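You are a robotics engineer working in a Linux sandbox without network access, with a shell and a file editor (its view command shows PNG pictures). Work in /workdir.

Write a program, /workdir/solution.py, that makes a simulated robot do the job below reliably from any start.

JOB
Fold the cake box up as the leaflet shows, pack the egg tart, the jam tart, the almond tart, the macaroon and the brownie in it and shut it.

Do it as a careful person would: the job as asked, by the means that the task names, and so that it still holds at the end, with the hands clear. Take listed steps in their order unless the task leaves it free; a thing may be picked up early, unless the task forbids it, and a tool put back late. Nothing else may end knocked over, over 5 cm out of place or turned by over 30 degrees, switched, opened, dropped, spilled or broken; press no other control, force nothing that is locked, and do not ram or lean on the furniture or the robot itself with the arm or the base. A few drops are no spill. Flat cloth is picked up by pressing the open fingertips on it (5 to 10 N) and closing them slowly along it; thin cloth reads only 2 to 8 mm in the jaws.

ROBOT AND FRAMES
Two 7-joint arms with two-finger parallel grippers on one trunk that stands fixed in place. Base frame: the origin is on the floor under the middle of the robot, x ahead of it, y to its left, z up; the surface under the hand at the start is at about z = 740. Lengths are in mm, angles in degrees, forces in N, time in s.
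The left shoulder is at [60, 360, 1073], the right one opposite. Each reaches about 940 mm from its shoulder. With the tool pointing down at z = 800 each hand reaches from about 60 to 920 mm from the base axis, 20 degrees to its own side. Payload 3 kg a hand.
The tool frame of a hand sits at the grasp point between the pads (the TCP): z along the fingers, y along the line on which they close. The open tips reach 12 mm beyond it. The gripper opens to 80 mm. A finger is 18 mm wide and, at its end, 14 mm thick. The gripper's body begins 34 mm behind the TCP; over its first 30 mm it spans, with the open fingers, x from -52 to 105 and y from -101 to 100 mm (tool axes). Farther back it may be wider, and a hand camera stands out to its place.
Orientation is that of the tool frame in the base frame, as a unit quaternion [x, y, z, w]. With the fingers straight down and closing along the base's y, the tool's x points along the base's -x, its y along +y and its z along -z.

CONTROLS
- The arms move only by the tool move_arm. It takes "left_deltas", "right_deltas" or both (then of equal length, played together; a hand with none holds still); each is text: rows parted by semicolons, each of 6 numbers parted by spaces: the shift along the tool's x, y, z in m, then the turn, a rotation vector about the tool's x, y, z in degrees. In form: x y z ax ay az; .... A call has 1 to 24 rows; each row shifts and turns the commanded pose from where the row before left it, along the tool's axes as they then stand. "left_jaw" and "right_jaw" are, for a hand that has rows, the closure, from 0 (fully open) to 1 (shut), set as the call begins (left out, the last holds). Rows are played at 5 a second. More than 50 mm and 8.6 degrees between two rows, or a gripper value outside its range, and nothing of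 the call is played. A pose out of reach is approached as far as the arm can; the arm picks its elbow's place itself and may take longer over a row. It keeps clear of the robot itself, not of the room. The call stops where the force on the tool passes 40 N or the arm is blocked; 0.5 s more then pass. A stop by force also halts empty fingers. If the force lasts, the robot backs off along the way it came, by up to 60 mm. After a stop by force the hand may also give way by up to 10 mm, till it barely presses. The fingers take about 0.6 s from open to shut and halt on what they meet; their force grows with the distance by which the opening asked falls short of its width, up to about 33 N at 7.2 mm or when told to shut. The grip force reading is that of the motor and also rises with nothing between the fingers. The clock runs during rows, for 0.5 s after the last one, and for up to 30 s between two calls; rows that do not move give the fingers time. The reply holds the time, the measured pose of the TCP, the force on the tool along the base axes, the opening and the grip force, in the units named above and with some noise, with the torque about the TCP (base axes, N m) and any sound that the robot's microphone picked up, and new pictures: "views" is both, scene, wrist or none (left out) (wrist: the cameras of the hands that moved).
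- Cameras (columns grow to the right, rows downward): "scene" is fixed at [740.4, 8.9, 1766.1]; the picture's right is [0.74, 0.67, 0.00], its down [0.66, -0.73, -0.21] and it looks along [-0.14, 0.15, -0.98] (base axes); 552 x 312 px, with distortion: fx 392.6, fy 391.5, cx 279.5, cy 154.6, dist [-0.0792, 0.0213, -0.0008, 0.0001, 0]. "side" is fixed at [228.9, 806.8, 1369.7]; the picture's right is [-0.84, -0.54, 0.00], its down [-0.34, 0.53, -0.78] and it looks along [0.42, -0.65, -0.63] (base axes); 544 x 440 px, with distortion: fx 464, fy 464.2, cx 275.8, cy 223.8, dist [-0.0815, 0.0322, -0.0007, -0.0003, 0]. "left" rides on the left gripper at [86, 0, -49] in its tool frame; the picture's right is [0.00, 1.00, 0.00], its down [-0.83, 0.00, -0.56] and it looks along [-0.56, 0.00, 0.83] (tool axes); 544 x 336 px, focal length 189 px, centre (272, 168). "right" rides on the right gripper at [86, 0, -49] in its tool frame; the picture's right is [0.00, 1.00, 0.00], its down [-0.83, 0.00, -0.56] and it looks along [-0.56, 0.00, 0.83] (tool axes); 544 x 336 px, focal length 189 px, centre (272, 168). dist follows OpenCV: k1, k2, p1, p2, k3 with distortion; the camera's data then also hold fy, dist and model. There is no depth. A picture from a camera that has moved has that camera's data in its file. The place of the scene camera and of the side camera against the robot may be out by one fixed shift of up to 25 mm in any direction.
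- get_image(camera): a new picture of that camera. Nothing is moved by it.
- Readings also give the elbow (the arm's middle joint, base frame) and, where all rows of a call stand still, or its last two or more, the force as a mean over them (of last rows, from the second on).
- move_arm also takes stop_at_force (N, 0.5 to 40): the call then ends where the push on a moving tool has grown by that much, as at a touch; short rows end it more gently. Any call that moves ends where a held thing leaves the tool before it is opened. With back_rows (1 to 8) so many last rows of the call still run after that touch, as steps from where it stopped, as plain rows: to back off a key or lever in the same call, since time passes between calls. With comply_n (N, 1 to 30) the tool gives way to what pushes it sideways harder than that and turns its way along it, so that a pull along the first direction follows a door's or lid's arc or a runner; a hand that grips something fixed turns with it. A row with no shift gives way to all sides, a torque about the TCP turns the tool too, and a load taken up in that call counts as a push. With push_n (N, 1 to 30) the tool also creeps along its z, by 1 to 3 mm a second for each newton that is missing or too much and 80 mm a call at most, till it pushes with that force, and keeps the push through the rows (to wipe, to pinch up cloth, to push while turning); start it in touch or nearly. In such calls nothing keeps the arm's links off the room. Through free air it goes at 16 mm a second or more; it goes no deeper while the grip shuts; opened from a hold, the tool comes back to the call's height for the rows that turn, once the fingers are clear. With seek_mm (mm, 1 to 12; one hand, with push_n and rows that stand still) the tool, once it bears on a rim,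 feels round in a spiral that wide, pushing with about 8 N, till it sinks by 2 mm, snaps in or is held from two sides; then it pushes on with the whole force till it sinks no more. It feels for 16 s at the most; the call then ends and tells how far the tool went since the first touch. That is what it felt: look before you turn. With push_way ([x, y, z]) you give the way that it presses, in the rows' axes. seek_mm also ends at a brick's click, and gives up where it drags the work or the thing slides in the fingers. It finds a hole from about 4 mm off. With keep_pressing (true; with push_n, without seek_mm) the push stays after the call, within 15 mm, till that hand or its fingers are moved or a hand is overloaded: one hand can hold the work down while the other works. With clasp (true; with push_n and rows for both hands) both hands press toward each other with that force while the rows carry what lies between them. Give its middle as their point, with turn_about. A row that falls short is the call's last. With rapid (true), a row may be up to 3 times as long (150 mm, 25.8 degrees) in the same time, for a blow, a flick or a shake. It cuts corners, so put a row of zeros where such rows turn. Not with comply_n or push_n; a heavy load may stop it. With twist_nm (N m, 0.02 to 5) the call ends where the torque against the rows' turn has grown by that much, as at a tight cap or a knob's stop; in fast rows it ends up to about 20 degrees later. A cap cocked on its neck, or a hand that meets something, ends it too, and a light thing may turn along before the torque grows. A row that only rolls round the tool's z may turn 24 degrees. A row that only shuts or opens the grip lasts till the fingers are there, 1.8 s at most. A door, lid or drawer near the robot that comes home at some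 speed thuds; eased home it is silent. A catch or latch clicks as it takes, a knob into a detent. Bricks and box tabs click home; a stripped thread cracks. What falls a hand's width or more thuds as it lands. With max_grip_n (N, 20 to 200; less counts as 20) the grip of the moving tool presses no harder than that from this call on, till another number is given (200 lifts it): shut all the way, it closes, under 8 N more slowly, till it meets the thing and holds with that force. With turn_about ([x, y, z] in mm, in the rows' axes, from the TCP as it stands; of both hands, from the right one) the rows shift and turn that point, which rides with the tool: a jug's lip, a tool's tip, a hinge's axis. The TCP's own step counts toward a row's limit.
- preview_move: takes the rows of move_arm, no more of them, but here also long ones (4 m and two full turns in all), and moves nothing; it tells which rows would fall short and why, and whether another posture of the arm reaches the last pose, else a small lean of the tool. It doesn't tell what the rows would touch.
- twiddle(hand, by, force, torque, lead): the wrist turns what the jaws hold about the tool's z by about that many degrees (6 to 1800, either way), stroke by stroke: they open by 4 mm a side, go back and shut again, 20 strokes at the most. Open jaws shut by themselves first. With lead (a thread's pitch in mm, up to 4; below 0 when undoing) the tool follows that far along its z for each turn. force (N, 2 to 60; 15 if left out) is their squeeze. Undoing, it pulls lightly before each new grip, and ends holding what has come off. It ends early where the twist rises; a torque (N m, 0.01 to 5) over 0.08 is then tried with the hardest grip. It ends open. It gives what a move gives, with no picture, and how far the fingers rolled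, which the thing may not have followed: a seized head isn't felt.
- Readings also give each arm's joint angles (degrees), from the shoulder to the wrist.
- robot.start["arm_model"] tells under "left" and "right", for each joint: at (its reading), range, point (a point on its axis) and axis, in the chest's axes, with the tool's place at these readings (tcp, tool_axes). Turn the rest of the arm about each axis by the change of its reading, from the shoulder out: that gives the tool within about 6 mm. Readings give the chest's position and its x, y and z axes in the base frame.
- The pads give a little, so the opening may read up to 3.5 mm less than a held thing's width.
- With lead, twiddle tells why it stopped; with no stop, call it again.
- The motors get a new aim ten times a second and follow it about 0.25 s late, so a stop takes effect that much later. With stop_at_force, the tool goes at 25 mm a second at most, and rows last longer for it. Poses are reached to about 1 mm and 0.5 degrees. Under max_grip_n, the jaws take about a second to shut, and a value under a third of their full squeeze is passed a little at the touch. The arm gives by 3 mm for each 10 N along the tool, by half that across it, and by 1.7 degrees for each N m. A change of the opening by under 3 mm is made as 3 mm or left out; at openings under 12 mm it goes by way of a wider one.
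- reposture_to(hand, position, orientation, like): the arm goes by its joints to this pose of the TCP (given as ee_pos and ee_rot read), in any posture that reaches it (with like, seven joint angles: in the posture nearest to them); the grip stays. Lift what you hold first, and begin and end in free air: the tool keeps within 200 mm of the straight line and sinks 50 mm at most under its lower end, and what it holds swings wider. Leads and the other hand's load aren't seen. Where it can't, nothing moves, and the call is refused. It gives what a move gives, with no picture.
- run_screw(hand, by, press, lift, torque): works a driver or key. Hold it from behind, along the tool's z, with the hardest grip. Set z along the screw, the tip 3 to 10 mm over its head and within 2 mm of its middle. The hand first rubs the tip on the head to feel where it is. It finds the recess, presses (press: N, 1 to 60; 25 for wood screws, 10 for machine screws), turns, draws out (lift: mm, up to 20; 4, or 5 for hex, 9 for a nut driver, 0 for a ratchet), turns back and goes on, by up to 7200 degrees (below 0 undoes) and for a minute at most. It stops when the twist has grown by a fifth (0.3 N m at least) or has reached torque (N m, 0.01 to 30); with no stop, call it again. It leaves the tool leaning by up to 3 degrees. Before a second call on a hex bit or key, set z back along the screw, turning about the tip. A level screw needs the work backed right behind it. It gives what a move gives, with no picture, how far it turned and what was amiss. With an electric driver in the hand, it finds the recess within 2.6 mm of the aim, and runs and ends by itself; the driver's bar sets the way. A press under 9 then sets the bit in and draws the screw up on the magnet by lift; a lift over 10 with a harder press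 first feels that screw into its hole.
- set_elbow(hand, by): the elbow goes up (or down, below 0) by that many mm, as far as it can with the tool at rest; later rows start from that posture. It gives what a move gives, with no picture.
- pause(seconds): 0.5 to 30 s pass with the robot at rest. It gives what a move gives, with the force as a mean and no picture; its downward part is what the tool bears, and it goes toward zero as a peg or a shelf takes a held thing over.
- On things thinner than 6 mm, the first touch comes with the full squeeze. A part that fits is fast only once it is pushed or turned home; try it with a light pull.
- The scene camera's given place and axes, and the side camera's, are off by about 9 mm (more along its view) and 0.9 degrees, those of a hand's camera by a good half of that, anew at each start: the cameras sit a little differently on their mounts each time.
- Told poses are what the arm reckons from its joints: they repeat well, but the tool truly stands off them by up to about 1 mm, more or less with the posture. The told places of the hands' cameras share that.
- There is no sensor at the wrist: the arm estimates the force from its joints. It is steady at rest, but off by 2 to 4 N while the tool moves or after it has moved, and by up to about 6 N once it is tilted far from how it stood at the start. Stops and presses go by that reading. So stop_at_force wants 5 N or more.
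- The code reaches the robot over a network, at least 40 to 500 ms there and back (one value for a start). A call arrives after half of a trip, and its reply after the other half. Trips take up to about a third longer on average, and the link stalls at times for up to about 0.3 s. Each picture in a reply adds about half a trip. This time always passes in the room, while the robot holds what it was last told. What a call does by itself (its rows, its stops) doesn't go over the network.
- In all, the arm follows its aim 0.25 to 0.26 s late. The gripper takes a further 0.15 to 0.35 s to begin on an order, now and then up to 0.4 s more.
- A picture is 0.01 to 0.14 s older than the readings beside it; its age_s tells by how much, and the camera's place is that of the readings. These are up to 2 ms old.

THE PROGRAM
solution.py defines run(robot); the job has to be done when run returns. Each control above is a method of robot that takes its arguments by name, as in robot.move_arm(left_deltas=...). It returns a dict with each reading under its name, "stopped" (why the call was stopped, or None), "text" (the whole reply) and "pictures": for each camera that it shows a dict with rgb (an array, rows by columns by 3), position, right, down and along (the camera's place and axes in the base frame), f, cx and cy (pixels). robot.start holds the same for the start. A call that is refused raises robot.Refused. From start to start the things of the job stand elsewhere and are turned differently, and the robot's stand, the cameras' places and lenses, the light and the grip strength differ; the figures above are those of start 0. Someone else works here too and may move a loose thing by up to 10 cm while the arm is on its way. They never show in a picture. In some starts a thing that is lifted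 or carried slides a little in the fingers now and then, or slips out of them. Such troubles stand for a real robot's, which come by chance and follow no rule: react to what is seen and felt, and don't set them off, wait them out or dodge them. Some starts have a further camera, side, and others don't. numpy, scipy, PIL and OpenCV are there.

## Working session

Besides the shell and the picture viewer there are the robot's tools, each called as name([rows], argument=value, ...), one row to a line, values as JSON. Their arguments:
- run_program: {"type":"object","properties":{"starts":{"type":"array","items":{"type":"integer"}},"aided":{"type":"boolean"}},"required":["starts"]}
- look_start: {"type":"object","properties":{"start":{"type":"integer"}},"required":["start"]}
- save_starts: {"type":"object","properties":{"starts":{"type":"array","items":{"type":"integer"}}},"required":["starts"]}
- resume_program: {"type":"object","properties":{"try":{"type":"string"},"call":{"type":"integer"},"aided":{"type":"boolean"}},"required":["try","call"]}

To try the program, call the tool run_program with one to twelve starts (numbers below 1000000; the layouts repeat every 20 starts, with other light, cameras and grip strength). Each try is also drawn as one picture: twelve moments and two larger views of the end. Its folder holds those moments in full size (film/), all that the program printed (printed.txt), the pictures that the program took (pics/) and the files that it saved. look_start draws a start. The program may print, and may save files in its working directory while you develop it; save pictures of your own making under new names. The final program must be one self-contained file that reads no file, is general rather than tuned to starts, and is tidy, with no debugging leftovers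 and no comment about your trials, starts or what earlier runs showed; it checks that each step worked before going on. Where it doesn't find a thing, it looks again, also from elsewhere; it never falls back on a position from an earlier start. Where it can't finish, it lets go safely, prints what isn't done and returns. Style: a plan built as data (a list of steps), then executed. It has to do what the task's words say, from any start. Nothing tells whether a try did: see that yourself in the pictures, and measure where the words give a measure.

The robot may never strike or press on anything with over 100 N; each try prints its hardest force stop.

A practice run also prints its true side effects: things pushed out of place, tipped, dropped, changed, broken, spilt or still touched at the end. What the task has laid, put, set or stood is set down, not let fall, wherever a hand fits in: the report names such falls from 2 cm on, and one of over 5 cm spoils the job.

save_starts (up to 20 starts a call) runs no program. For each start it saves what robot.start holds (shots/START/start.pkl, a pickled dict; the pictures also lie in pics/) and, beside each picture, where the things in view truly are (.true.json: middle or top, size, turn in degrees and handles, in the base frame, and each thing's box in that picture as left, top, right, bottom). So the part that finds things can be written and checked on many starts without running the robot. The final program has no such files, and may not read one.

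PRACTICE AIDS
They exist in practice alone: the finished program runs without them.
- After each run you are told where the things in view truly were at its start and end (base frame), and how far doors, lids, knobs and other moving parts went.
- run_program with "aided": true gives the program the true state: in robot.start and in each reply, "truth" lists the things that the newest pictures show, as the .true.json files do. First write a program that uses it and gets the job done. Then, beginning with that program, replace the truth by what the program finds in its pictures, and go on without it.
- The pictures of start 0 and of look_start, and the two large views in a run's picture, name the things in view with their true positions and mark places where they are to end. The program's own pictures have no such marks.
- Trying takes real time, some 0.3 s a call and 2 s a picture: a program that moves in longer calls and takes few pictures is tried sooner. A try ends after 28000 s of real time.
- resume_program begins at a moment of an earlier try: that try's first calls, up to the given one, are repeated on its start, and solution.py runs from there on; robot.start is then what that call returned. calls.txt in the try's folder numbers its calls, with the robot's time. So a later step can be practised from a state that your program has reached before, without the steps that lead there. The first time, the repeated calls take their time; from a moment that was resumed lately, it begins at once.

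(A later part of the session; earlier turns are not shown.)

run_program(starts=[100,101,102,103,104,105,106,107,108,109])

```text
start 100: the program ran to its end; ended at 1157 s after 559 calls; force stops 0; side effects: none; picture: runs/075_start100/film.png
truly, at the start (base frame, mm): cake box middle [657.0, 213.0, 741.0], turned 13.0 degrees; egg tart middle [520.0, -35.0, 761.0], turned -92.0 degrees; cake box inside top [657.0, 215.0, 743.0], turned 13.0 degrees; jam tart middle [517.0, -119.0, 761.0], turned -88.0 degrees; almond tart middle [605.0, -38.0, 761.0], turned -84.0 degrees; macaroon middle [602.0, -121.0, 762.0], turned -80.0 degrees; brownie middle [688.0, -82.0, 761.0], turned -76.0 degrees; cake box left side middle [550.0, 187.0, 741.0], turned to 0.0 degrees (shut 90.0, open 0.0); cake box left back ear middle [523.0, 300.0, 741.0], turned to 0.0 degrees (shut 90.0, open 0.0); blue saucer middle [720.0, -300.0, 758.0], turned -90.0 degrees; cake box left front ear middle [577.0, 73.0, 741.0], turned to -0.0 degrees (shut 90.0, open 0.0); brown pastry board middle [603.0, -80.0, 745.0], turned -92.0 degrees; cake box back wall middle [631.0, 326.0, 741.0], turned to -0.0 degrees (shut 90.0, open 0.0); glass holder middle [840.0, -297.0, 775.0], turned -90.0 degrees; cake box front wall middle [684.0, 100.0, 741.0], turned to -0.0 degrees (shut 90.0, open 0.0); white serving board middle [815.0, -300.0, 745.0], turned -90.0 degrees
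truly, at the end (base frame, mm): cake box middle [561.0, 132.0, 741.0], turned -1.0 degrees; egg tart middle [520.0, 142.0, 754.0], turned -73.0 degrees; cake box inside top [561.0, 134.0, 743.0], turned -1.0 degrees; jam tart middle [606.0, 140.0, 754.0], turned -85.0 degrees; almond tart middle [563.0, 186.0, 754.0], turned -85.0 degrees; macaroon middle [529.0, 87.0, 755.0], turned -81.0 degrees; brownie middle [595.0, 85.0, 754.0], turned -91.0 degrees; cake box back wall middle [563.0, 224.0, 766.0], turned to 88.2 degrees (shut 90.0, open 0.0); brown pastry board middle [603.0, -80.0, 745.0], turned -92.0 degrees; cake box right back ear middle [623.0, 219.0, 766.0], turned to 90.5 degrees (shut 90.0, open 0.0); cake box left back ear middle [504.0, 222.0, 765.0], turned to 89.5 degrees (shut 90.0, open 0.0); blue saucer middle [720.0, -300.0, 758.0], turned -90.0 degrees; cake box lid middle [561.0, 138.0, 786.0], turned to 94.0 degrees (shut 90.0, open 0.0); cake box wall top middle [560.0, 43.0, 790.0], turned to 82.1 degrees (shut 90.0, open 0.0); cake box front wall middle [559.0, 40.0, 766.0], turned to 89.5 degrees (shut 90.0, open 0.0); cake box inner wall middle [560.0, 47.0, 767.0], turned to 96.9 degrees (shut 90.0, open 0.0)
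truly, parts that move: cake box left side turns from 90 (shut) to 0 (open) degrees: 0 at the start, 0 to 142.9 on the way, 89.9 at the end; cake box left back ear turns from 90 (shut) to 0 (open) degrees: 0 at the start, -10.7 to 172 on the way, 89.5 at the end; cake box left front ear turns from 90 (shut) to 0 (open) degrees: -0 at the start, -10.6 to 159.8 on the way, 89.6 at the end; cake box back wall turns from 90 (shut) to 0 (open) degrees: -0 at the start, -1.7 to 90.6 on the way, 88.2 at the end; cake box front wall turns from 90 (shut) to 0 (open) degrees: -0 at the start, -0 to 90.8 on the way, 89.5 at the end; cake box inner wall turns from 90 (shut) to 0 (open) degrees: 0 at the start, 0 to 107.6 on the way, 96.9 at the end; cake box wall top turns from 90 (shut) to 0 (open) degrees: -0 at the start, -0 to 97.9 on the way, 82.1 at the end; cake box right front ear turns from 90 (shut) to 0 (open) degrees: -0 at the start, -11.6 to 158.4 on the way, 89.6 at the end
done, calls 559

start 101: the program ran to its end; ended at 977 s after 574 calls; force stops 0; side effects: none; picture: runs/075_start101/film.png
truly, at the start (base frame, mm): cake box middle [657.0, 222.0, 741.0], turned -12.0 degrees; egg tart middle [571.0, -26.0, 761.0], turned -96.0 degrees; cake box inside top [657.0, 223.0, 743.0], turned -12.0 degrees; jam tart middle [562.0, -109.0, 761.0], turned -92.0 degrees; almond tart middle [655.0, -35.0, 761.0], turned -88.0 degrees; macaroon middle [647.0, -118.0, 762.0], turned -84.0 degrees; brownie middle [736.0, -85.0, 761.0], turned -80.0 degrees; brown pastry board middle [651.0, -76.0, 745.0], turned -96.0 degrees; blue saucer middle [770.0, -300.0, 758.0], turned -90.0 degrees; cake box left side middle [548.0, 244.0,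 741.0], turned to 0.0 degrees (shut 90.0, open 0.0); cake box inner wall middle [623.0, 55.0, 741.0], turned to 0.0 degrees (shut 90.0, open 0.0); cake box left back ear middle [572.0, 357.0, 741.0], turned to 0.0 degrees (shut 90.0, open 0.0); cake box wall top middle [628.0, 81.0, 741.0], turned to -0.0 degrees (shut 90.0, open 0.0); cake box left front ear middle [525.0, 129.0, 741.0], turned to -0.0 degrees (shut 90.0, open 0.0); red napkin middle [618.0, -477.0, 768.0], its own corners [[597.0, -447.0, 741.0], [616.0, -601.0, 741.0], [714.0, -413.0, 767.0], [632.0, -328.0, 749.0]], 21% lying open; cake box front wall middle [634.0, 108.0, 741.0], turned to -0.0 degrees (shut 90.0, open 0.0)
truly, at the end (base frame, mm): cake box middle [582.0, 140.0, 741.0], turned -1.0 degrees; egg tart middle [538.0, 148.0, 754.0], turned -77.0 degrees; cake box inside top [582.0, 142.0, 743.0], turned -1.0 degrees; jam tart middle [624.0, 148.0, 754.0], turned -89.0 degrees; almond tart middle [581.0, 194.0, 754.0], turned -88.0 degrees; macaroon middle [547.0, 94.0, 755.0], turned -85.0 degrees; brownie middle [614.0, 94.0, 754.0], turned -90.0 degrees; cake box back wall middle [583.0, 233.0, 766.0], turned to 87.9 degrees (shut 90.0, open 0.0); brown pastry board middle [651.0, -76.0, 745.0], turned -96.0 degrees; cake box right back ear middle [642.0, 228.0, 766.0], turned to 90.1 degrees (shut 90.0, open 0.0); cake box left back ear middle [523.0, 229.0, 766.0], turned to 89.5 degrees (shut 90.0, open 0.0); cake box lid middle [582.0, 147.0, 787.0], turned to 93.6 degrees (shut 90.0, open 0.0); cake box wall top middle [581.0, 52.0, 790.0], turned to 81.9 degrees (shut 90.0, open 0.0); blue saucer middle [770.0, -300.0, 758.0], turned -90.0 degrees; cake box front wall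 middle [581.0, 49.0, 766.0], turned to 89.5 degrees (shut 90.0, open 0.0); cake box inner wall middle [581.0, 56.0, 767.0], turned to 97.1 degrees (shut 90.0, open 0.0)
truly, parts that move: cake box left side turns from 90 (shut) to 0 (open) degrees: 0 at the start, 0 to 142.8 on the way, 89.7 at the end; cake box inner wall turns from 90 (shut) to 0 (open) degrees: 0 at the start, 0 to 108.4 on the way, 97.1 at the end; cake box left back ear turns from 90 (shut) to 0 (open) degrees: 0 at the start, -10.1 to 172 on the way, 89.5 at the end; cake box wall top turns from 90 (shut) to 0 (open) degrees: -0 at the start, -0 to 97.9 on the way, 81.9 at the end; cake box left front ear turns from 90 (shut) to 0 (open) degrees: -0 at the start, -10 to 160.2 on the way, 89.6 at the end; cake box front wall turns from 90 (shut) to 0 (open) degrees: -0 at the start, -0.1 to 91 on the way, 89.5 at the end; cake box right front ear turns from 90 (shut) to 0 (open) degrees: -0 at the start, -11.3 to 156.3 on the way, 89.6 at the end; cake box right side turns from 90 (shut) to 0 (open) degrees: 0 at the start, 0 to 143.2 on the way, 89.4 at the end
done, calls 574

start 102: the program ran to its end; ended at 1057 s after 572 calls; force stops 0; side effects: none; picture: runs/075_start102/film.png
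truly, at the start (base frame, mm): cake box middle [520.0, 210.0, 741.0], turned -7.0 degrees; egg tart middle [499.0, -38.0, 761.0], turned -91.0 degrees; cake box inside top [520.0, 211.0, 743.0], turned -7.0 degrees; jam tart middle [497.0, -122.0, 761.0], turned -87.0 degrees; almond tart middle [584.0, -39.0, 761.0], turned -83.0 degrees; macaroon middle [582.0, -123.0, 762.0], turned -79.0 degrees; brownie middle [668.0, -82.0, 761.0], turned -75.0 degrees; cake box right back ear middle [644.0, 310.0, 741.0], turned to 0.0 degrees (shut 90.0, open 0.0); cake box back wall middle [535.0, 325.0, 741.0], turned to -0.0 degrees (shut 90.0, open 0.0); cake box right side middle [630.0, 196.0, 741.0], turned to 0.0 degrees (shut 90.0, open 0.0); blue saucer middle [670.0, -300.0, 758.0], turned -90.0 degrees; cake box right lid wing middle [649.0, 424.0, 741.0], turned to 0.0 degrees (shut 90.0, open 0.0); cake box lid middle [549.0, 434.0, 741.0], turned to 0.0 degrees (shut 90.0, open 0.0); cake box leaflet middle [865.0, 299.0, 873.0], turned -78.0 degrees; glass holder middle [790.0, -297.0, 775.0], turned -90.0 degrees; cake box left back ear middle [425.0, 338.0, 741.0], turned to 0.0 degrees (shut 90.0, open 0.0)
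truly, at the end (base frame, mm): cake box middle [508.0, 128.0, 741.0], turned -1.0 degrees; egg tart middle [469.0, 137.0, 754.0], turned -73.0 degrees; cake box inside top [508.0, 129.0, 743.0], turned -1.0 degrees; jam tart middle [553.0, 134.0, 754.0], turned -85.0 degrees; almond tart middle [511.0, 181.0, 754.0], turned -85.0 degrees; macaroon middle [475.0, 83.0, 755.0], turned -80.0 degrees; brownie middle [541.0, 80.0, 754.0], turned -92.0 degrees; cake box back wall middle [510.0, 220.0, 766.0], turned to 88.0 degrees (shut 90.0, open 0.0); cake box left back ear middle [451.0, 217.0, 765.0], turned to 89.5 degrees (shut 90.0, open 0.0); cake box right back ear middle [570.0, 214.0, 766.0], turned to 90.1 degrees (shut 90.0, open 0.0); brown pastry board middle [583.0, -81.0, 745.0], turned -91.0 degrees; blue saucer middle [670.0, -300.0, 758.0], turned -90.0 degrees; cake box lid middle [508.0, 134.0, 786.0], turned to 94.2 degrees (shut 90.0, open 0.0); cake box wall top middle [506.0, 39.0, 790.0], turned to 85.4 degrees (shut 90.0, open 0.0); cake box front wall middle [506.0, 36.0, 766.0], turned to 89.4 degrees (shut 90.0, open 0.0); cake box inner wall middle [506.0, 43.0, 766.0], turned to 93.7 degrees (shut 90.0, open 0.0)
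truly, parts that move: cake box right back ear turns from 90 (shut) to 0 (open) degrees: 0 at the start, -11.2 to 172 on the way, 90.1 at the end; cake box back wall turns from 90 (shut) to 0 (open) degrees: -0 at the start, -1.8 to 90.6 on the way, 88 at the end; cake box right side turns from 90 (shut) to 0 (open) degrees: 0 at the start, 0 to 143.1 on the way, 89.6 at the end; cake box right lid wing turns from 90 (shut) to 0 (open) degrees: 0 at the start, 0 to 157.8 on the way, 90 at the end; cake box lid turns from 90 (shut) to 0 (open) degrees: 0 at the start, -5.5 to 94.2 on the way, 94.2 at the end; cake box left back ear turns from 90 (shut) to 0 (open) degrees: 0 at the start, -9 to 172 on the way, 89.5 at the end; cake box inner wall turns from 90 (shut) to 0 (open) degrees: 0 at the start, 0 to 108.5 on the way, 93.7 at the end; cake box wall top turns from 90 (shut) to 0 (open) degrees: -0 at the start, -0 to 97.5 on the way, 85.4 at the end
done, calls 572

start 103: the program ran to its end; ended at 710 s after 383 calls; force stops 0; side effects: none; picture: runs/075_start103/film.png
truly, at the start (base frame, mm): cake box middle [626.0, 154.0, 741.0], turned 6.0 degrees; egg tart middle [515.0, -88.0, 761.0], turned -90.0 degrees; cake box inside top [626.0, 156.0, 743.0], turned 6.0 degrees; jam tart middle [515.0, -172.0, 761.0], turned -86.0 degrees; almond tart middle [600.0, -88.0, 761.0], turned -82.0 degrees; macaroon middle [600.0, -172.0, 762.0], turned -78.0 degrees; brownie middle [685.0, -130.0, 761.0], turned -74.0 degrees; brown pastry board middle [600.0, -130.0, 745.0], turned -90.0 degrees; blue saucer middle [720.0, -350.0, 758.0], turned -90.0 degrees; cake box left back ear middle [504.0, 257.0, 741.0], turned to 0.0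 degrees (shut 90.0, open 0.0); cake box back wall middle [614.0, 269.0, 741.0], turned to -0.0 degrees (shut 90.0, open 0.0); cake box inner wall middle [644.0, -15.0, 741.0], turned to 0.0 degrees (shut 90.0, open 0.0); cake box left side middle [516.0, 142.0, 741.0], turned to 0.0 degrees (shut 90.0, open 0.0); glass holder middle [840.0, -347.0, 775.0], turned -90.0 degrees; cake box wall top middle [641.0, 12.0, 741.0], turned to -0.0 degrees (shut 90.0, open 0.0); white serving board middle [815.0, -350.0, 745.0], turned -90.0 degrees
truly, at the end (base frame, mm): cake box middle [565.0, 113.0, 741.0], turned -1.0 degrees; egg tart middle [515.0, -87.0, 761.0], turned -92.0 degrees; cake box inside top [565.0, 114.0, 743.0], turned -1.0 degrees; jam tart middle [515.0, -172.0, 761.0], turned -86.0 degrees; almond tart middle [600.0, -88.0, 761.0], turned -82.0 degrees; macaroon middle [600.0, -172.0, 762.0], turned -78.0 degrees; brownie middle [685.0, -130.0, 761.0], turned -74.0 degrees; cake box left lid wing middle [468.0, 342.0, 761.0], turned to 24.0 degrees (shut 90.0, open 0.0); cake box lid middle [567.0, 339.0, 753.0], turned to -1.1 degrees (shut 90.0, open 0.0); cake box lid flap middle [568.0, 444.0, 761.0], turned to 1.3 degrees (shut 90.0, open 0.0); cake box left back ear middle [506.0, 202.0, 766.0], turned to 89.0 degrees (shut 90.0, open 0.0); cake box back wall middle [566.0, 228.0, 744.0], turned to 5.5 degrees (shut 90.0, open 0.0); brown pastry board middle [600.0, -130.0, 745.0], turned -90.0 degrees; cake box right lid wing middle [649.0, 340.0, 772.0], turned to 89.4 degrees (shut 90.0, open 0.0); cake box wall top middle [564.0, 24.0, 790.0], turned to 81.9 degrees (shut 90.0, open 0.0); cake box front wall middle [564.0, 21.0, 766.0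], turned to 89.5 degrees (shut 90.0, open 0.0)
truly, parts that move: cake box left back ear turns from 90 (shut) to 0 (open) degrees: 0 at the start, -13.3 to 170.9 on the way, 89 at the end; cake box back wall turns from 90 (shut) to 0 (open) degrees: -0 at the start, -0.3 to 83.6 on the way, 5.5 at the end; cake box inner wall turns from 90 (shut) to 0 (open) degrees: 0 at the start, 0 to 106.5 on the way, 97.2 at the end; cake box left side turns from 90 (shut) to 0 (open) degrees: 0 at the start, 0 to 144.3 on the way, 89.9 at the end; cake box wall top turns from 90 (shut) to 0 (open) degrees: -0 at the start, -0 to 97.5 on the way, 81.9 at the end; cake box front wall turns from 90 (shut) to 0 (open) degrees: -0 at the start, -0 to 90.8 on the way, 89.5 at the end; cake box left front ear turns from 90 (shut) to 0 (open) degrees: -0 at the start, -13.1 to 159.2 on the way, 89.6 at the end; cake box right front ear turns from 90 (shut) to 0 (open) degrees: -0 at the start, -10.3 to 155.2 on the way, 89.6 at the end
Could not fold the left lid wing: the left arm stopped: out of reach
Could not fold the left lid wing: the left arm stopped: out of reach
Could not fold the left lid wing: the left arm stopped: out of reach
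Could not fold the left lid wing: the left arm stopped: out of reach
FAILED at step 15 call 383

start 104: the program ran to its end; ended at 983 s after 557 calls; force stops 0; side effects: none; picture: runs/075_start104/film.png
truly, at the start (base frame, mm): cake box middle [695.0, 115.0, 741.0], turned 24.0 degrees; egg tart middle [579.0, -125.0, 761.0], turned -97.0 degrees; cake box inside top [694.0, 117.0, 743.0], turned 24.0 degrees; jam tart middle [569.0, -209.0, 761.0], turned -93.0 degrees; almond tart middle [663.0, -135.0, 761.0], turned -89.0 degrees; macaroon middle [653.0, -219.0, 762.0], turned -85.0 degrees; brownie middle [743.0, -187.0, 761.0], turned -81.0 degrees; cake box left back ear middle [548.0, 177.0, 741.0], turned to 0.0 degrees (shut 90.0, open 0.0); cake box left lid wing middle [511.0, 285.0, 741.0], turned to 0.0 degrees (shut 90.0, open 0.0); cake box back wall middle [649.0, 221.0, 741.0], turned to -0.0 degrees (shut 90.0, open 0.0); cake box left side middle [593.0, 71.0, 741.0], turned to 0.0 degrees (shut 90.0, open 0.0); cake box lid middle [604.0, 323.0, 741.0], turned to 0.0 degrees (shut 90.0, open 0.0); cake box right back ear middle [750.0, 265.0, 741.0], turned to 0.0 degrees (shut 90.0, open 0.0); cake box lid flap middle [562.0, 420.0, 741.0], turned to 0.0 degrees (shut 90.0, open 0.0); cake box right lid wing middle [696.0, 366.0, 741.0], turned to 0.0 degrees (shut 90.0, open 0.0); cake box left front ear middle [640.0, -37.0, 741.0], turned to -0.0 degrees (shut 90.0, open 0.0)
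truly, at the end (base frame, mm): cake box middle [600.0, 109.0, 741.0], turned 1.0 degrees; egg tart middle [559.0, 116.0, 754.0], turned -76.0 degrees; cake box inside top [600.0, 110.0, 743.0], turned 1.0 degrees; brownie middle [634.0, 62.0, 754.0], turned -89.0 degrees; brown pastry board middle [658.0, -177.0, 745.0], turned -97.0 degrees; cake box back wall middle [598.0, 201.0, 766.0], turned to 88.4 degrees (shut 90.0, open 0.0); cake box left back ear middle [539.0, 196.0, 766.0], turned to 89.5 degrees (shut 90.0, open 0.0); cake box right back ear middle [658.0, 197.0, 766.0], turned to 90.5 degrees (shut 90.0, open 0.0); cake box lid middle [600.0, 115.0, 786.0], turned to 93.8 degrees (shut 90.0, open 0.0); cake box wall top middle [601.0, 20.0, 790.0], turned to 82.0 degrees (shut 90.0, open 0.0); cake box front wall middle [601.0, 17.0, 766.0], turned to 89.5 degrees (shut 90.0, open 0.0); cake box inner wall middle [601.0, 24.0, 767.0], turned to 97.1 degrees (shut 90.0, open 0.0); cake box left lid wing middle [518.0, 111.0, 767.0], turned to 91.1 degrees (shut 90.0, open 0.0); cake box right lid wing middle [682.0, 114.0, 767.0], turned to 90.1 degrees (shut 90.0, open 0.0); cake box right front ear middle [658.0, 21.0, 766.0], turned to 89.6 degrees (shut 90.0, open 0.0); cake box lid flap middle [601.0, 28.0, 763.0], turned to 86.1 degrees (shut 90.0, open 0.0)
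truly, parts that move: cake box left back ear turns from 90 (shut) to 0 (open) degrees: 0 at the start, -9.3 to 172 on the way, 89.5 at the end; cake box left lid wing turns from 90 (shut) to 0 (open) degrees: 0 at the start, 0 to 162.3 on the way, 91.1 at the end; cake box back wall turns from 90 (shut) to 0 (open) degrees: -0 at the start, -0.2 to 90.6 on the way, 88.4 at the end; cake box left side turns from 90 (shut) to 0 (open) degrees: 0 at the start, 0 to 142.3 on the way, 89.6 at the end; cake box lid turns from 90 (shut) to 0 (open) degrees: 0 at the start, -4.7 to 93.8 on the way, 93.8 at the end; cake box right back ear turns from 90 (shut) to 0 (open) degrees: 0 at the start, -10.7 to 172 on the way, 90.5 at the end; cake box lid flap turns from 90 (shut) to 0 (open) degrees: 0 at the start, 0 to 117 on the way, 86.1 at the end; cake box right lid wing turns from 90 (shut) to 0 (open) degrees: 0 at the start, 0 to 159.5 on the way, 90.1 at the end
done, calls 557

start 105: the program ran to its end; ended at 1040 s after 593 calls; force stops 0; side effects: none; picture: runs/075_start105/film.png
truly, at the start (base frame, mm): cake box middle [649.0, 260.0, 741.0], turned -9.0 degrees; egg tart middle [565.0, 12.0, 761.0], turned -90.0 degrees; cake box inside top [650.0, 262.0, 743.0], turned -9.0 degrees; jam tart middle [565.0, -72.0, 761.0], turned -86.0 degrees; almond tart middle [650.0, 12.0, 761.0], turned -82.0 degrees; macaroon middle [650.0, -72.0, 762.0], turned -78.0 degrees; brownie middle [735.0, -30.0, 761.0], turned -74.0 degrees; cake box left side middle [540.0, 277.0, 741.0], turned to 0.0 degrees (shut 90.0, open 0.0); cake box left back ear middle [557.0, 391.0, 741.0], turned to 0.0 degrees (shut 90.0, open 0.0); cake box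 back wall middle [667.0, 374.0, 741.0], turned to -0.0 degrees (shut 90.0, open 0.0); cake box left front ear middle [522.0, 161.0, 741.0], turned to -0.0 degrees (shut 90.0, open 0.0); blue saucer middle [770.0, -250.0, 758.0], turned -90.0 degrees; cake box left lid wing middle [584.0, 502.0, 741.0], turned to 0.0 degrees (shut 90.0, open 0.0); red napkin middle [618.0, -427.0, 768.0], its own corners [[597.0, -397.0, 741.0], [616.0, -551.0, 741.0], [714.0, -363.0, 767.0], [632.0, -278.0, 749.0]], 21% lying open; cake box front wall middle [632.0, 146.0, 741.0], turned to -0.0 degrees (shut 90.0, open 0.0); brown pastry board middle [650.0, -30.0, 745.0], turned -90.0 degrees
truly, at the end (base frame, mm): cake box middle [567.0, 178.0, 741.0], turned 1.0 degrees; egg tart middle [524.0, 188.0, 754.0], turned -77.0 degrees; cake box inside top [567.0, 180.0, 743.0], turned 1.0 degrees; jam tart middle [610.0, 188.0, 754.0], turned -81.0 degrees; almond tart middle [566.0, 234.0, 754.0], turned -81.0 degrees; macaroon middle [534.0, 132.0, 755.0], turned -77.0 degrees; brownie middle [600.0, 132.0, 754.0], turned -89.0 degrees; cake box back wall middle [566.0, 271.0, 766.0], turned to 87.5 degrees (shut 90.0, open 0.0); cake box right back ear middle [625.0, 267.0, 766.0], turned to 89.7 degrees (shut 90.0, open 0.0); cake box left back ear middle [506.0, 266.0, 765.0], turned to 89.5 degrees (shut 90.0, open 0.0); brown pastry board middle [650.0, -30.0, 745.0], turned -90.0 degrees; cake box lid middle [567.0, 185.0, 788.0], turned to 93.6 degrees (shut 90.0, open 0.0); cake box wall top middle [568.0, 90.0, 790.0], turned to 83.0 degrees (shut 90.0, open 0.0); blue saucer middle [770.0, -250.0, 758.0], turned -90.0 degrees; cake box front wall middle [568.0, 86.0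, 766.0], turned to 89.4 degrees (shut 90.0, open 0.0); cake box right lid wing middle [646.0, 183.0, 769.0], turned to 97.7 degrees (shut 90.0, open 0.0)
truly, parts that move: cake box left side turns from 90 (shut) to 0 (open) degrees: 0 at the start, 0 to 144.7 on the way, 89.9 at the end; cake box left back ear turns from 90 (shut) to 0 (open) degrees: 0 at the start, -14 to 172 on the way, 89.5 at the end; cake box back wall turns from 90 (shut) to 0 (open) degrees: -0 at the start, -1.8 to 90.6 on the way, 87.5 at the end; cake box left front ear turns from 90 (shut) to 0 (open) degrees: -0 at the start, -13.9 to 161.9 on the way, 89.6 at the end; cake box left lid wing turns from 90 (shut) to 0 (open) degrees: 0 at the start, 0 to 160.8 on the way, 90.9 at the end; cake box front wall turns from 90 (shut) to 0 (open) degrees: -0 at the start, -0 to 91 on the way, 89.4 at the end; cake box inner wall turns from 90 (shut) to 0 (open) degrees: 0 at the start, 0 to 107.4 on the way, 96.1 at the end; cake box wall top turns from 90 (shut) to 0 (open) degrees: -0 at the start, -0 to 97.5 on the way, 83 at the end
done, calls 593

start 106: the program ran to its end; ended at 702 s after 378 calls; force stops 0; side effects: none; picture: runs/075_start106/film.png
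truly, at the start (base frame, mm): cake box middle [656.0, 215.0, 741.0], turned 21.0 degrees; egg tart middle [488.0, -44.0, 761.0], turned -98.0 degrees; cake box inside top [656.0, 216.0, 743.0], turned 21.0 degrees; jam tart middle [477.0, -127.0, 761.0], turned -94.0 degrees; almond tart middle [572.0, -55.0, 761.0], turned -90.0 degrees; macaroon middle [561.0, -139.0, 762.0], turned -86.0 degrees; brownie middle [651.0, -109.0, 761.0], turned -82.0 degrees; cake box left back ear middle [511.0, 282.0, 741.0], turned to 0.0 degrees (shut 90.0, open 0.0); cake box left side middle [553.0, 175.0, 741.0], turned to 0.0 degrees (shut 90.0, open 0.0); cake box back wall middle [614.0, 323.0, 741.0], turned to -0.0 degrees (shut 90.0, open 0.0); brown pastry board middle [567.0, -97.0, 745.0], turned -98.0 degrees; blue saucer middle [720.0, -300.0, 758.0], turned -90.0 degrees; cake box left lid wing middle [479.0, 392.0, 741.0], turned to 0.0 degrees (shut 90.0, open 0.0); cake box lid middle [574.0, 426.0, 741.0], turned to 0.0 degrees (shut 90.0, open 0.0); cake box left front ear middle [596.0, 65.0, 741.0], turned to -0.0 degrees (shut 90.0, open 0.0); cake box right back ear middle [717.0, 362.0, 741.0], turned to 0.0 degrees (shut 90.0, open 0.0)
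truly, at the end (base frame, mm): cake box middle [552.0, 125.0, 741.0], turned 0.0 degrees; egg tart middle [487.0, -47.0, 761.0], turned -99.0 degrees; cake box inside top [552.0, 126.0, 743.0], turned 0.0 degrees; jam tart middle [477.0, -127.0, 761.0], turned -94.0 degrees; almond tart middle [572.0, -55.0, 761.0], turned -90.0 degrees; macaroon middle [561.0, -139.0, 762.0], turned -86.0 degrees; brownie middle [651.0, -109.0, 761.0], turned -82.0 degrees; cake box left lid wing middle [454.0, 353.0, 761.0], turned to 24.9 degrees (shut 90.0, open 0.0); cake box lid middle [553.0, 350.0, 753.0], turned to -1.6 degrees (shut 90.0, open 0.0); cake box lid flap middle [554.0, 456.0, 762.0], turned to 1.3 degrees (shut 90.0, open 0.0); cake box left back ear middle [493.0, 213.0, 765.0], turned to 89.6 degrees (shut 90.0, open 0.0); cake box back wall middle [553.0, 240.0, 744.0], turned to 6.0 degrees (shut 90.0, open 0.0); brown pastry board middle [567.0, -97.0, 745.0], turned -98.0 degrees; cake box right lid wing middle [635.0, 352.0, 772.0], turned to 90.4 degrees (shut 90.0, open 0.0); cake box wall top middle [552.0, 36.0, 790.0], turned to 81.1 degrees (shut 90.0, open 0.0); cake box front wall middle [552.0, 33.0, 766.0], turned to 89.5 degrees (shut 90.0, open 0.0)
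truly, parts that move: cake box left back ear turns from 90 (shut) to 0 (open) degrees: 0 at the start, -11.7 to 172 on the way, 89.6 at the end; cake box left side turns from 90 (shut) to 0 (open) degrees: 0 at the start, 0 to 143.3 on the way, 89.9 at the end; cake box back wall turns from 90 (shut) to 0 (open) degrees: -0 at the start, -0.2 to 83.1 on the way, 6 at the end; cake box left lid wing turns from 90 (shut) to 0 (open) degrees: 0 at the start, 0 to 47.1 on the way, 24.9 at the end; cake box lid turns from 90 (shut) to 0 (open) degrees: 0 at the start, -4.7 to 13.8 on the way, -1.6 at the end; cake box left front ear turns from 90 (shut) to 0 (open) degrees: -0 at the start, -11.6 to 159.3 on the way, 89.6 at the end; cake box right back ear turns from 90 (shut) to 0 (open) degrees: 0 at the start, -10.9 to 169.2 on the way, 87.9 at the end; cake box inner wall turns from 90 (shut) to 0 (open) degrees: 0 at the start, 0 to 107.8 on the way, 97.9 at the end
Could not fold the left lid wing: the left arm stopped: out of reach
Could not fold the left lid wing: the left arm stopped: out of reach
Could not fold the left lid wing: the left arm stopped: out of reach
Could not fold the left lid wing: the left arm stopped: out of reach
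FAILED at step 15 call 378

start 107: the program ran to its end; ended at 1010 s after 565 calls; force stops 0; side effects: none; picture: runs/075_start107/film.png
truly, at the start (base frame, mm): cake box middle [730.0, 172.0, 741.0], turned -18.0 degrees; egg tart middle [613.0, -78.0, 761.0], turned -94.0 degrees; cake box inside top [731.0, 173.0, 743.0], turned -18.0 degrees; jam tart middle [607.0, -161.0, 761.0], turned -90.0 degrees; almond tart middle [698.0, -84.0, 761.0], turned -86.0 degrees; macaroon middle [692.0, -167.0, 762.0], turned -82.0 degrees; brownie middle [780.0, -132.0, 761.0], turned -78.0 degrees; brown pastry board middle [695.0, -125.0, 745.0], turned -94.0 degrees; cake box left side middle [625.0, 205.0, 741.0], turned to 0.0 degrees (shut 90.0, open 0.0); cake box left back ear middle [660.0, 315.0, 741.0], turned to 0.0 degrees (shut 90.0, open 0.0); cake box left front ear middle [589.0, 93.0, 741.0], turned to -0.0 degrees (shut 90.0, open 0.0); blue saucer middle [820.0, -350.0, 758.0], turned -90.0 degrees; cake box inner wall middle [679.0, 10.0, 741.0], turned to 0.0 degrees (shut 90.0, open 0.0); cake box back wall middle [765.0, 282.0, 741.0], turned to -0.0 degrees (shut 90.0, open 0.0); cake box front wall middle [695.0, 61.0, 741.0], turned to -0.0 degrees (shut 90.0, open 0.0); cake box wall top middle [687.0, 35.0, 741.0], turned to -0.0 degrees (shut 90.0, open 0.0)
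truly, at the end (base frame, mm): cake box middle [599.0, 108.0, 741.0], turned 0.0 degrees; egg tart middle [561.0, 115.0, 754.0], turned -76.0 degrees; cake box inside top [599.0, 110.0, 743.0], turned 0.0 degrees; jam tart middle [643.0, 116.0, 754.0], turned -87.0 degrees; almond tart middle [601.0, 163.0, 754.0], turned -86.0 degrees; macaroon middle [567.0, 62.0, 755.0], turned -82.0 degrees; brownie middle [632.0, 64.0, 754.0], turned -91.0 degrees; cake box back wall middle [600.0, 201.0, 766.0], turned to 88.0 degrees (shut 90.0, open 0.0); cake box right back ear middle [659.0, 196.0, 766.0], turned to 90.2 degrees (shut 90.0, open 0.0); cake box left back ear middle [540.0, 197.0, 766.0], turned to 89.5 degrees (shut 90.0, open 0.0); brown pastry board middle [695.0, -125.0, 745.0], turned -94.0 degrees; cake box lid middle [599.0, 115.0, 786.0], turned to 94.2 degrees (shut 90.0, open 0.0); cake box wall top middle [599.0, 20.0, 790.0], turned to 81.7 degrees (shut 90.0, open 0.0); cake box front wall middle [599.0, 16.0, 766.0], turned to 89.5 degrees (shut 90.0, open 0.0); cake box inner wall middle [599.0, 23.0, 767.0], turned to 97.3 degrees (shut 90.0, open 0.0); cake box right lid wing middle [682.0, 112.0, 767.0], turned to 89.3 degrees (shut 90.0, open 0.0)
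truly, parts that move: cake box left side turns from 90 (shut) to 0 (open) degrees: 0 at the start, 0 to 144.5 on the way, 89.9 at the end; cake box left back ear turns from 90 (shut) to 0 (open) degrees: 0 at the start, -13.7 to 171.3 on the way, 89.5 at the end; cake box left front ear turns from 90 (shut) to 0 (open) degrees: -0 at the start, -13.6 to 159.5 on the way, 89.6 at the end; cake box inner wall turns from 90 (shut) to 0 (open) degrees: 0 at the start, 0 to 108.7 on the way, 97.3 at the end; cake box back wall turns from 90 (shut) to 0 (open) degrees: -0 at the start, -1.8 to 90.5 on the way, 88 at the end; cake box front wall turns from 90 (shut) to 0 (open) degrees: -0 at the start, -0 to 90.8 on the way, 89.5 at the end; cake box wall top turns from 90 (shut) to 0 (open) degrees: -0 at the start, -0 to 97.8 on the way, 81.7 at the end; cake box right front ear turns from 90 (shut) to 0 (open) degrees: -0 at the start, -11.8 to 157.6 on the way, 89.6 at the end
done, calls 565

start 108: the program ran to its end; ended at 1334 s after 665 calls; force stops 0; side effects: none; picture: runs/075_start108/film.png
truly, at the start (base frame, mm): cake box middle [580.0, 60.0, 741.0], turned -18.0 degrees; egg tart middle [500.0, -185.0, 761.0], turned -91.0 degrees; cake box inside top [580.0, 62.0, 743.0], turned -18.0 degrees; jam tart middle [499.0, -269.0, 761.0], turned -87.0 degrees; almond tart middle [585.0, -187.0, 761.0], turned -83.0 degrees; macaroon middle [584.0, -271.0, 762.0], turned -79.0 degrees; brownie middle [669.0, -230.0, 761.0], turned -75.0 degrees; brown pastry board middle [584.0, -229.0, 745.0], turned -91.0 degrees; cake box left side middle [474.0, 94.0, 741.0], turned to 0.0 degrees (shut 90.0, open 0.0); cake box left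 front ear middle [438.0, -18.0, 741.0], turned to -0.0 degrees (shut 90.0, open 0.0); cake box inner wall middle [527.0, -102.0, 741.0], turned to 0.0 degrees (shut 90.0, open 0.0); cake box left back ear middle [510.0, 204.0, 741.0], turned to 0.0 degrees (shut 90.0, open 0.0); cake box front wall middle [544.0, -50.0, 741.0], turned to -0.0 degrees (shut 90.0, open 0.0); cake box wall top middle [535.0, -76.0, 741.0], turned to -0.0 degrees (shut 90.0, open 0.0); cake box back wall middle [615.0, 170.0, 741.0], turned to -0.0 degrees (shut 90.0, open 0.0); cake box right side middle [685.0, 26.0, 741.0], turned to 0.0 degrees (shut 90.0, open 0.0)
truly, at the end (base frame, mm): cake box middle [561.0, 80.0, 741.0], turned -1.0 degrees; egg tart middle [521.0, 91.0, 754.0], turned -68.0 degrees; cake box inside top [561.0, 82.0, 743.0], turned -1.0 degrees; jam tart middle [606.0, 89.0, 754.0], turned -83.0 degrees; almond tart middle [564.0, 135.0, 754.0], turned -80.0 degrees; macaroon middle [528.0, 37.0, 755.0], turned -79.0 degrees; brownie middle [595.0, 38.0, 754.0], turned -90.0 degrees; brown pastry board middle [584.0, -229.0, 745.0], turned -91.0 degrees; cake box back wall middle [562.0, 173.0, 766.0], turned to 87.7 degrees (shut 90.0, open 0.0); cake box left back ear middle [503.0, 169.0, 766.0], turned to 89.4 degrees (shut 90.0, open 0.0); cake box right back ear middle [622.0, 168.0, 766.0], turned to 90.0 degrees (shut 90.0, open 0.0); cake box lid middle [561.0, 87.0, 788.0], turned to 93.5 degrees (shut 90.0, open 0.0); cake box wall top middle [560.0, -8.0, 790.0], turned to 82.1 degrees (shut 90.0, open 0.0); cake box front wall middle [560.0, -12.0, 766.0], turned to 89.5 degrees (shut 90.0, open 0.0); cake box inner wall middle [560.0, -5.0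, 767.0], turned to 97.0 degrees (shut 90.0, open 0.0); cake box left lid wing middle [480.0, 85.0, 769.0], turned to 91.9 degrees (shut 90.0, open 0.0)
truly, parts that move: cake box left side turns from 90 (shut) to 0 (open) degrees: 0 at the start, 0 to 142.9 on the way, 89.8 at the end; cake box left front ear turns from 90 (shut) to 0 (open) degrees: -0 at the start, -10.6 to 159.7 on the way, 89.6 at the end; cake box inner wall turns from 90 (shut) to 0 (open) degrees: 0 at the start, 0 to 108.3 on the way, 97 at the end; cake box left back ear turns from 90 (shut) to 0 (open) degrees: 0 at the start, -10.7 to 172 on the way, 89.4 at the end; cake box front wall turns from 90 (shut) to 0 (open) degrees: -0 at the start, -0 to 90.7 on the way, 89.5 at the end; cake box wall top turns from 90 (shut) to 0 (open) degrees: -0 at the start, -0 to 97.5 on the way, 82.1 at the end; cake box back wall turns from 90 (shut) to 0 (open) degrees: -0 at the start, -0.7 to 90.7 on the way, 87.7 at the end; cake box right side turns from 90 (shut) to 0 (open) degrees: 0 at the start, -0.2 to 143 on the way, 89.4 at the end
Could not fold up the right side: the right side is not up
Could not pack the almond tart: the almond tart is not in the fingers
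Could not shut the lid: the lid is not shut
done, calls 665

start 109: the program ran to its end; ended at 950 s after 563 calls; force stops 0; side effects: none; picture: runs/075_start109/film.png
truly, at the start (base frame, mm): cake box middle [663.0, 216.0, 741.0], turned -3.0 degrees; egg tart middle [609.0, -39.0, 761.0], turned -86.0 degrees; cake box inside top [663.0, 218.0, 743.0], turned -3.0 degrees; jam tart middle [615.0, -122.0, 761.0], turned -82.0 degrees; almond tart middle [694.0, -33.0, 761.0], turned -78.0 degrees; macaroon middle [700.0, -116.0, 762.0], turned -74.0 degrees; brownie middle [782.0, -68.0, 761.0], turned -70.0 degrees; brown pastry board middle [697.0, -74.0, 745.0], turned -86.0 degrees; cake box left side middle [553.0, 222.0, 741.0], turned to 0.0 degrees (shut 90.0, open 0.0); cake box left front ear middle [547.0, 104.0, 741.0], turned to -0.0 degrees (shut 90.0, open 0.0); blue saucer middle [820.0, -300.0, 758.0], turned -90.0 degrees; cake box left back ear middle [558.0, 337.0, 741.0], turned to 0.0 degrees (shut 90.0, open 0.0); cake box inner wall middle [655.0, 46.0, 741.0], turned to 0.0 degrees (shut 90.0, open 0.0); cake box front wall middle [658.0, 101.0, 741.0], turned to -0.0 degrees (shut 90.0, open 0.0); cake box wall top middle [657.0, 73.0, 741.0], turned to -0.0 degrees (shut 90.0, open 0.0); cake box back wall middle [669.0, 332.0, 741.0], turned to -0.0 degrees (shut 90.0, open 0.0)
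truly, at the end (base frame, mm): cake box middle [586.0, 136.0, 741.0], turned 0.0 degrees; egg tart middle [545.0, 144.0, 754.0], turned -75.0 degrees; cake box inside top [586.0, 137.0, 743.0], turned 0.0 degrees; jam tart middle [629.0, 144.0, 754.0], turned -77.0 degrees; almond tart middle [586.0, 190.0, 754.0], turned -78.0 degrees; macaroon middle [553.0, 88.0, 755.0], turned -73.0 degrees; brownie middle [619.0, 90.0, 754.0], turned -89.0 degrees; cake box back wall middle [585.0, 228.0, 766.0], turned to 87.7 degrees (shut 90.0, open 0.0); cake box right back ear middle [645.0, 224.0, 766.0], turned to 90.0 degrees (shut 90.0, open 0.0); cake box left back ear middle [526.0, 224.0, 766.0], turned to 89.5 degrees (shut 90.0, open 0.0); brown pastry board middle [697.0, -74.0, 745.0], turned -86.0 degrees; cake box lid middle [586.0, 143.0, 787.0], turned to 93.9 degrees (shut 90.0, open 0.0); cake box wall top middle [587.0, 47.0, 790.0], turned to 82.1 degrees (shut 90.0, open 0.0); cake box front wall middle [587.0, 44.0, 766.0], turned to 89.5 degrees (shut 90.0, open 0.0); cake box inner wall middle [587.0, 51.0, 767.0], turned to 97.0 degrees (shut 90.0, open 0.0); cake box right lid wing middle [668.0, 141.0, 768.0], turned to 88.9 degrees (shut 90.0, open 0.0)
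truly, parts that move: cake box left side turns from 90 (shut) to 0 (open) degrees: 0 at the start, 0 to 144.9 on the way, 89.8 at the end; cake box left front ear turns from 90 (shut) to 0 (open) degrees: -0 at the start, -14.7 to 159 on the way, 89.6 at the end; cake box left back ear turns from 90 (shut) to 0 (open) degrees: 0 at the start, -14.8 to 172 on the way, 89.5 at the end; cake box inner wall turns from 90 (shut) to 0 (open) degrees: 0 at the start, 0 to 107.7 on the way, 97 at the end; cake box front wall turns from 90 (shut) to 0 (open) degrees: -0 at the start, -0 to 90.8 on the way, 89.5 at the end; cake box wall top turns from 90 (shut) to 0 (open) degrees: -0 at the start, -0 to 98.1 on the way, 82.1 at the end; cake box back wall turns from 90 (shut) to 0 (open) degrees: -0 at the start, -0.5 to 90.5 on the way, 87.7 at the end; cake box right front ear turns from 90 (shut) to 0 (open) degrees: -0 at the start, -11.8 to 155.3 on the way, 89.6 at the end
done, calls 563
```

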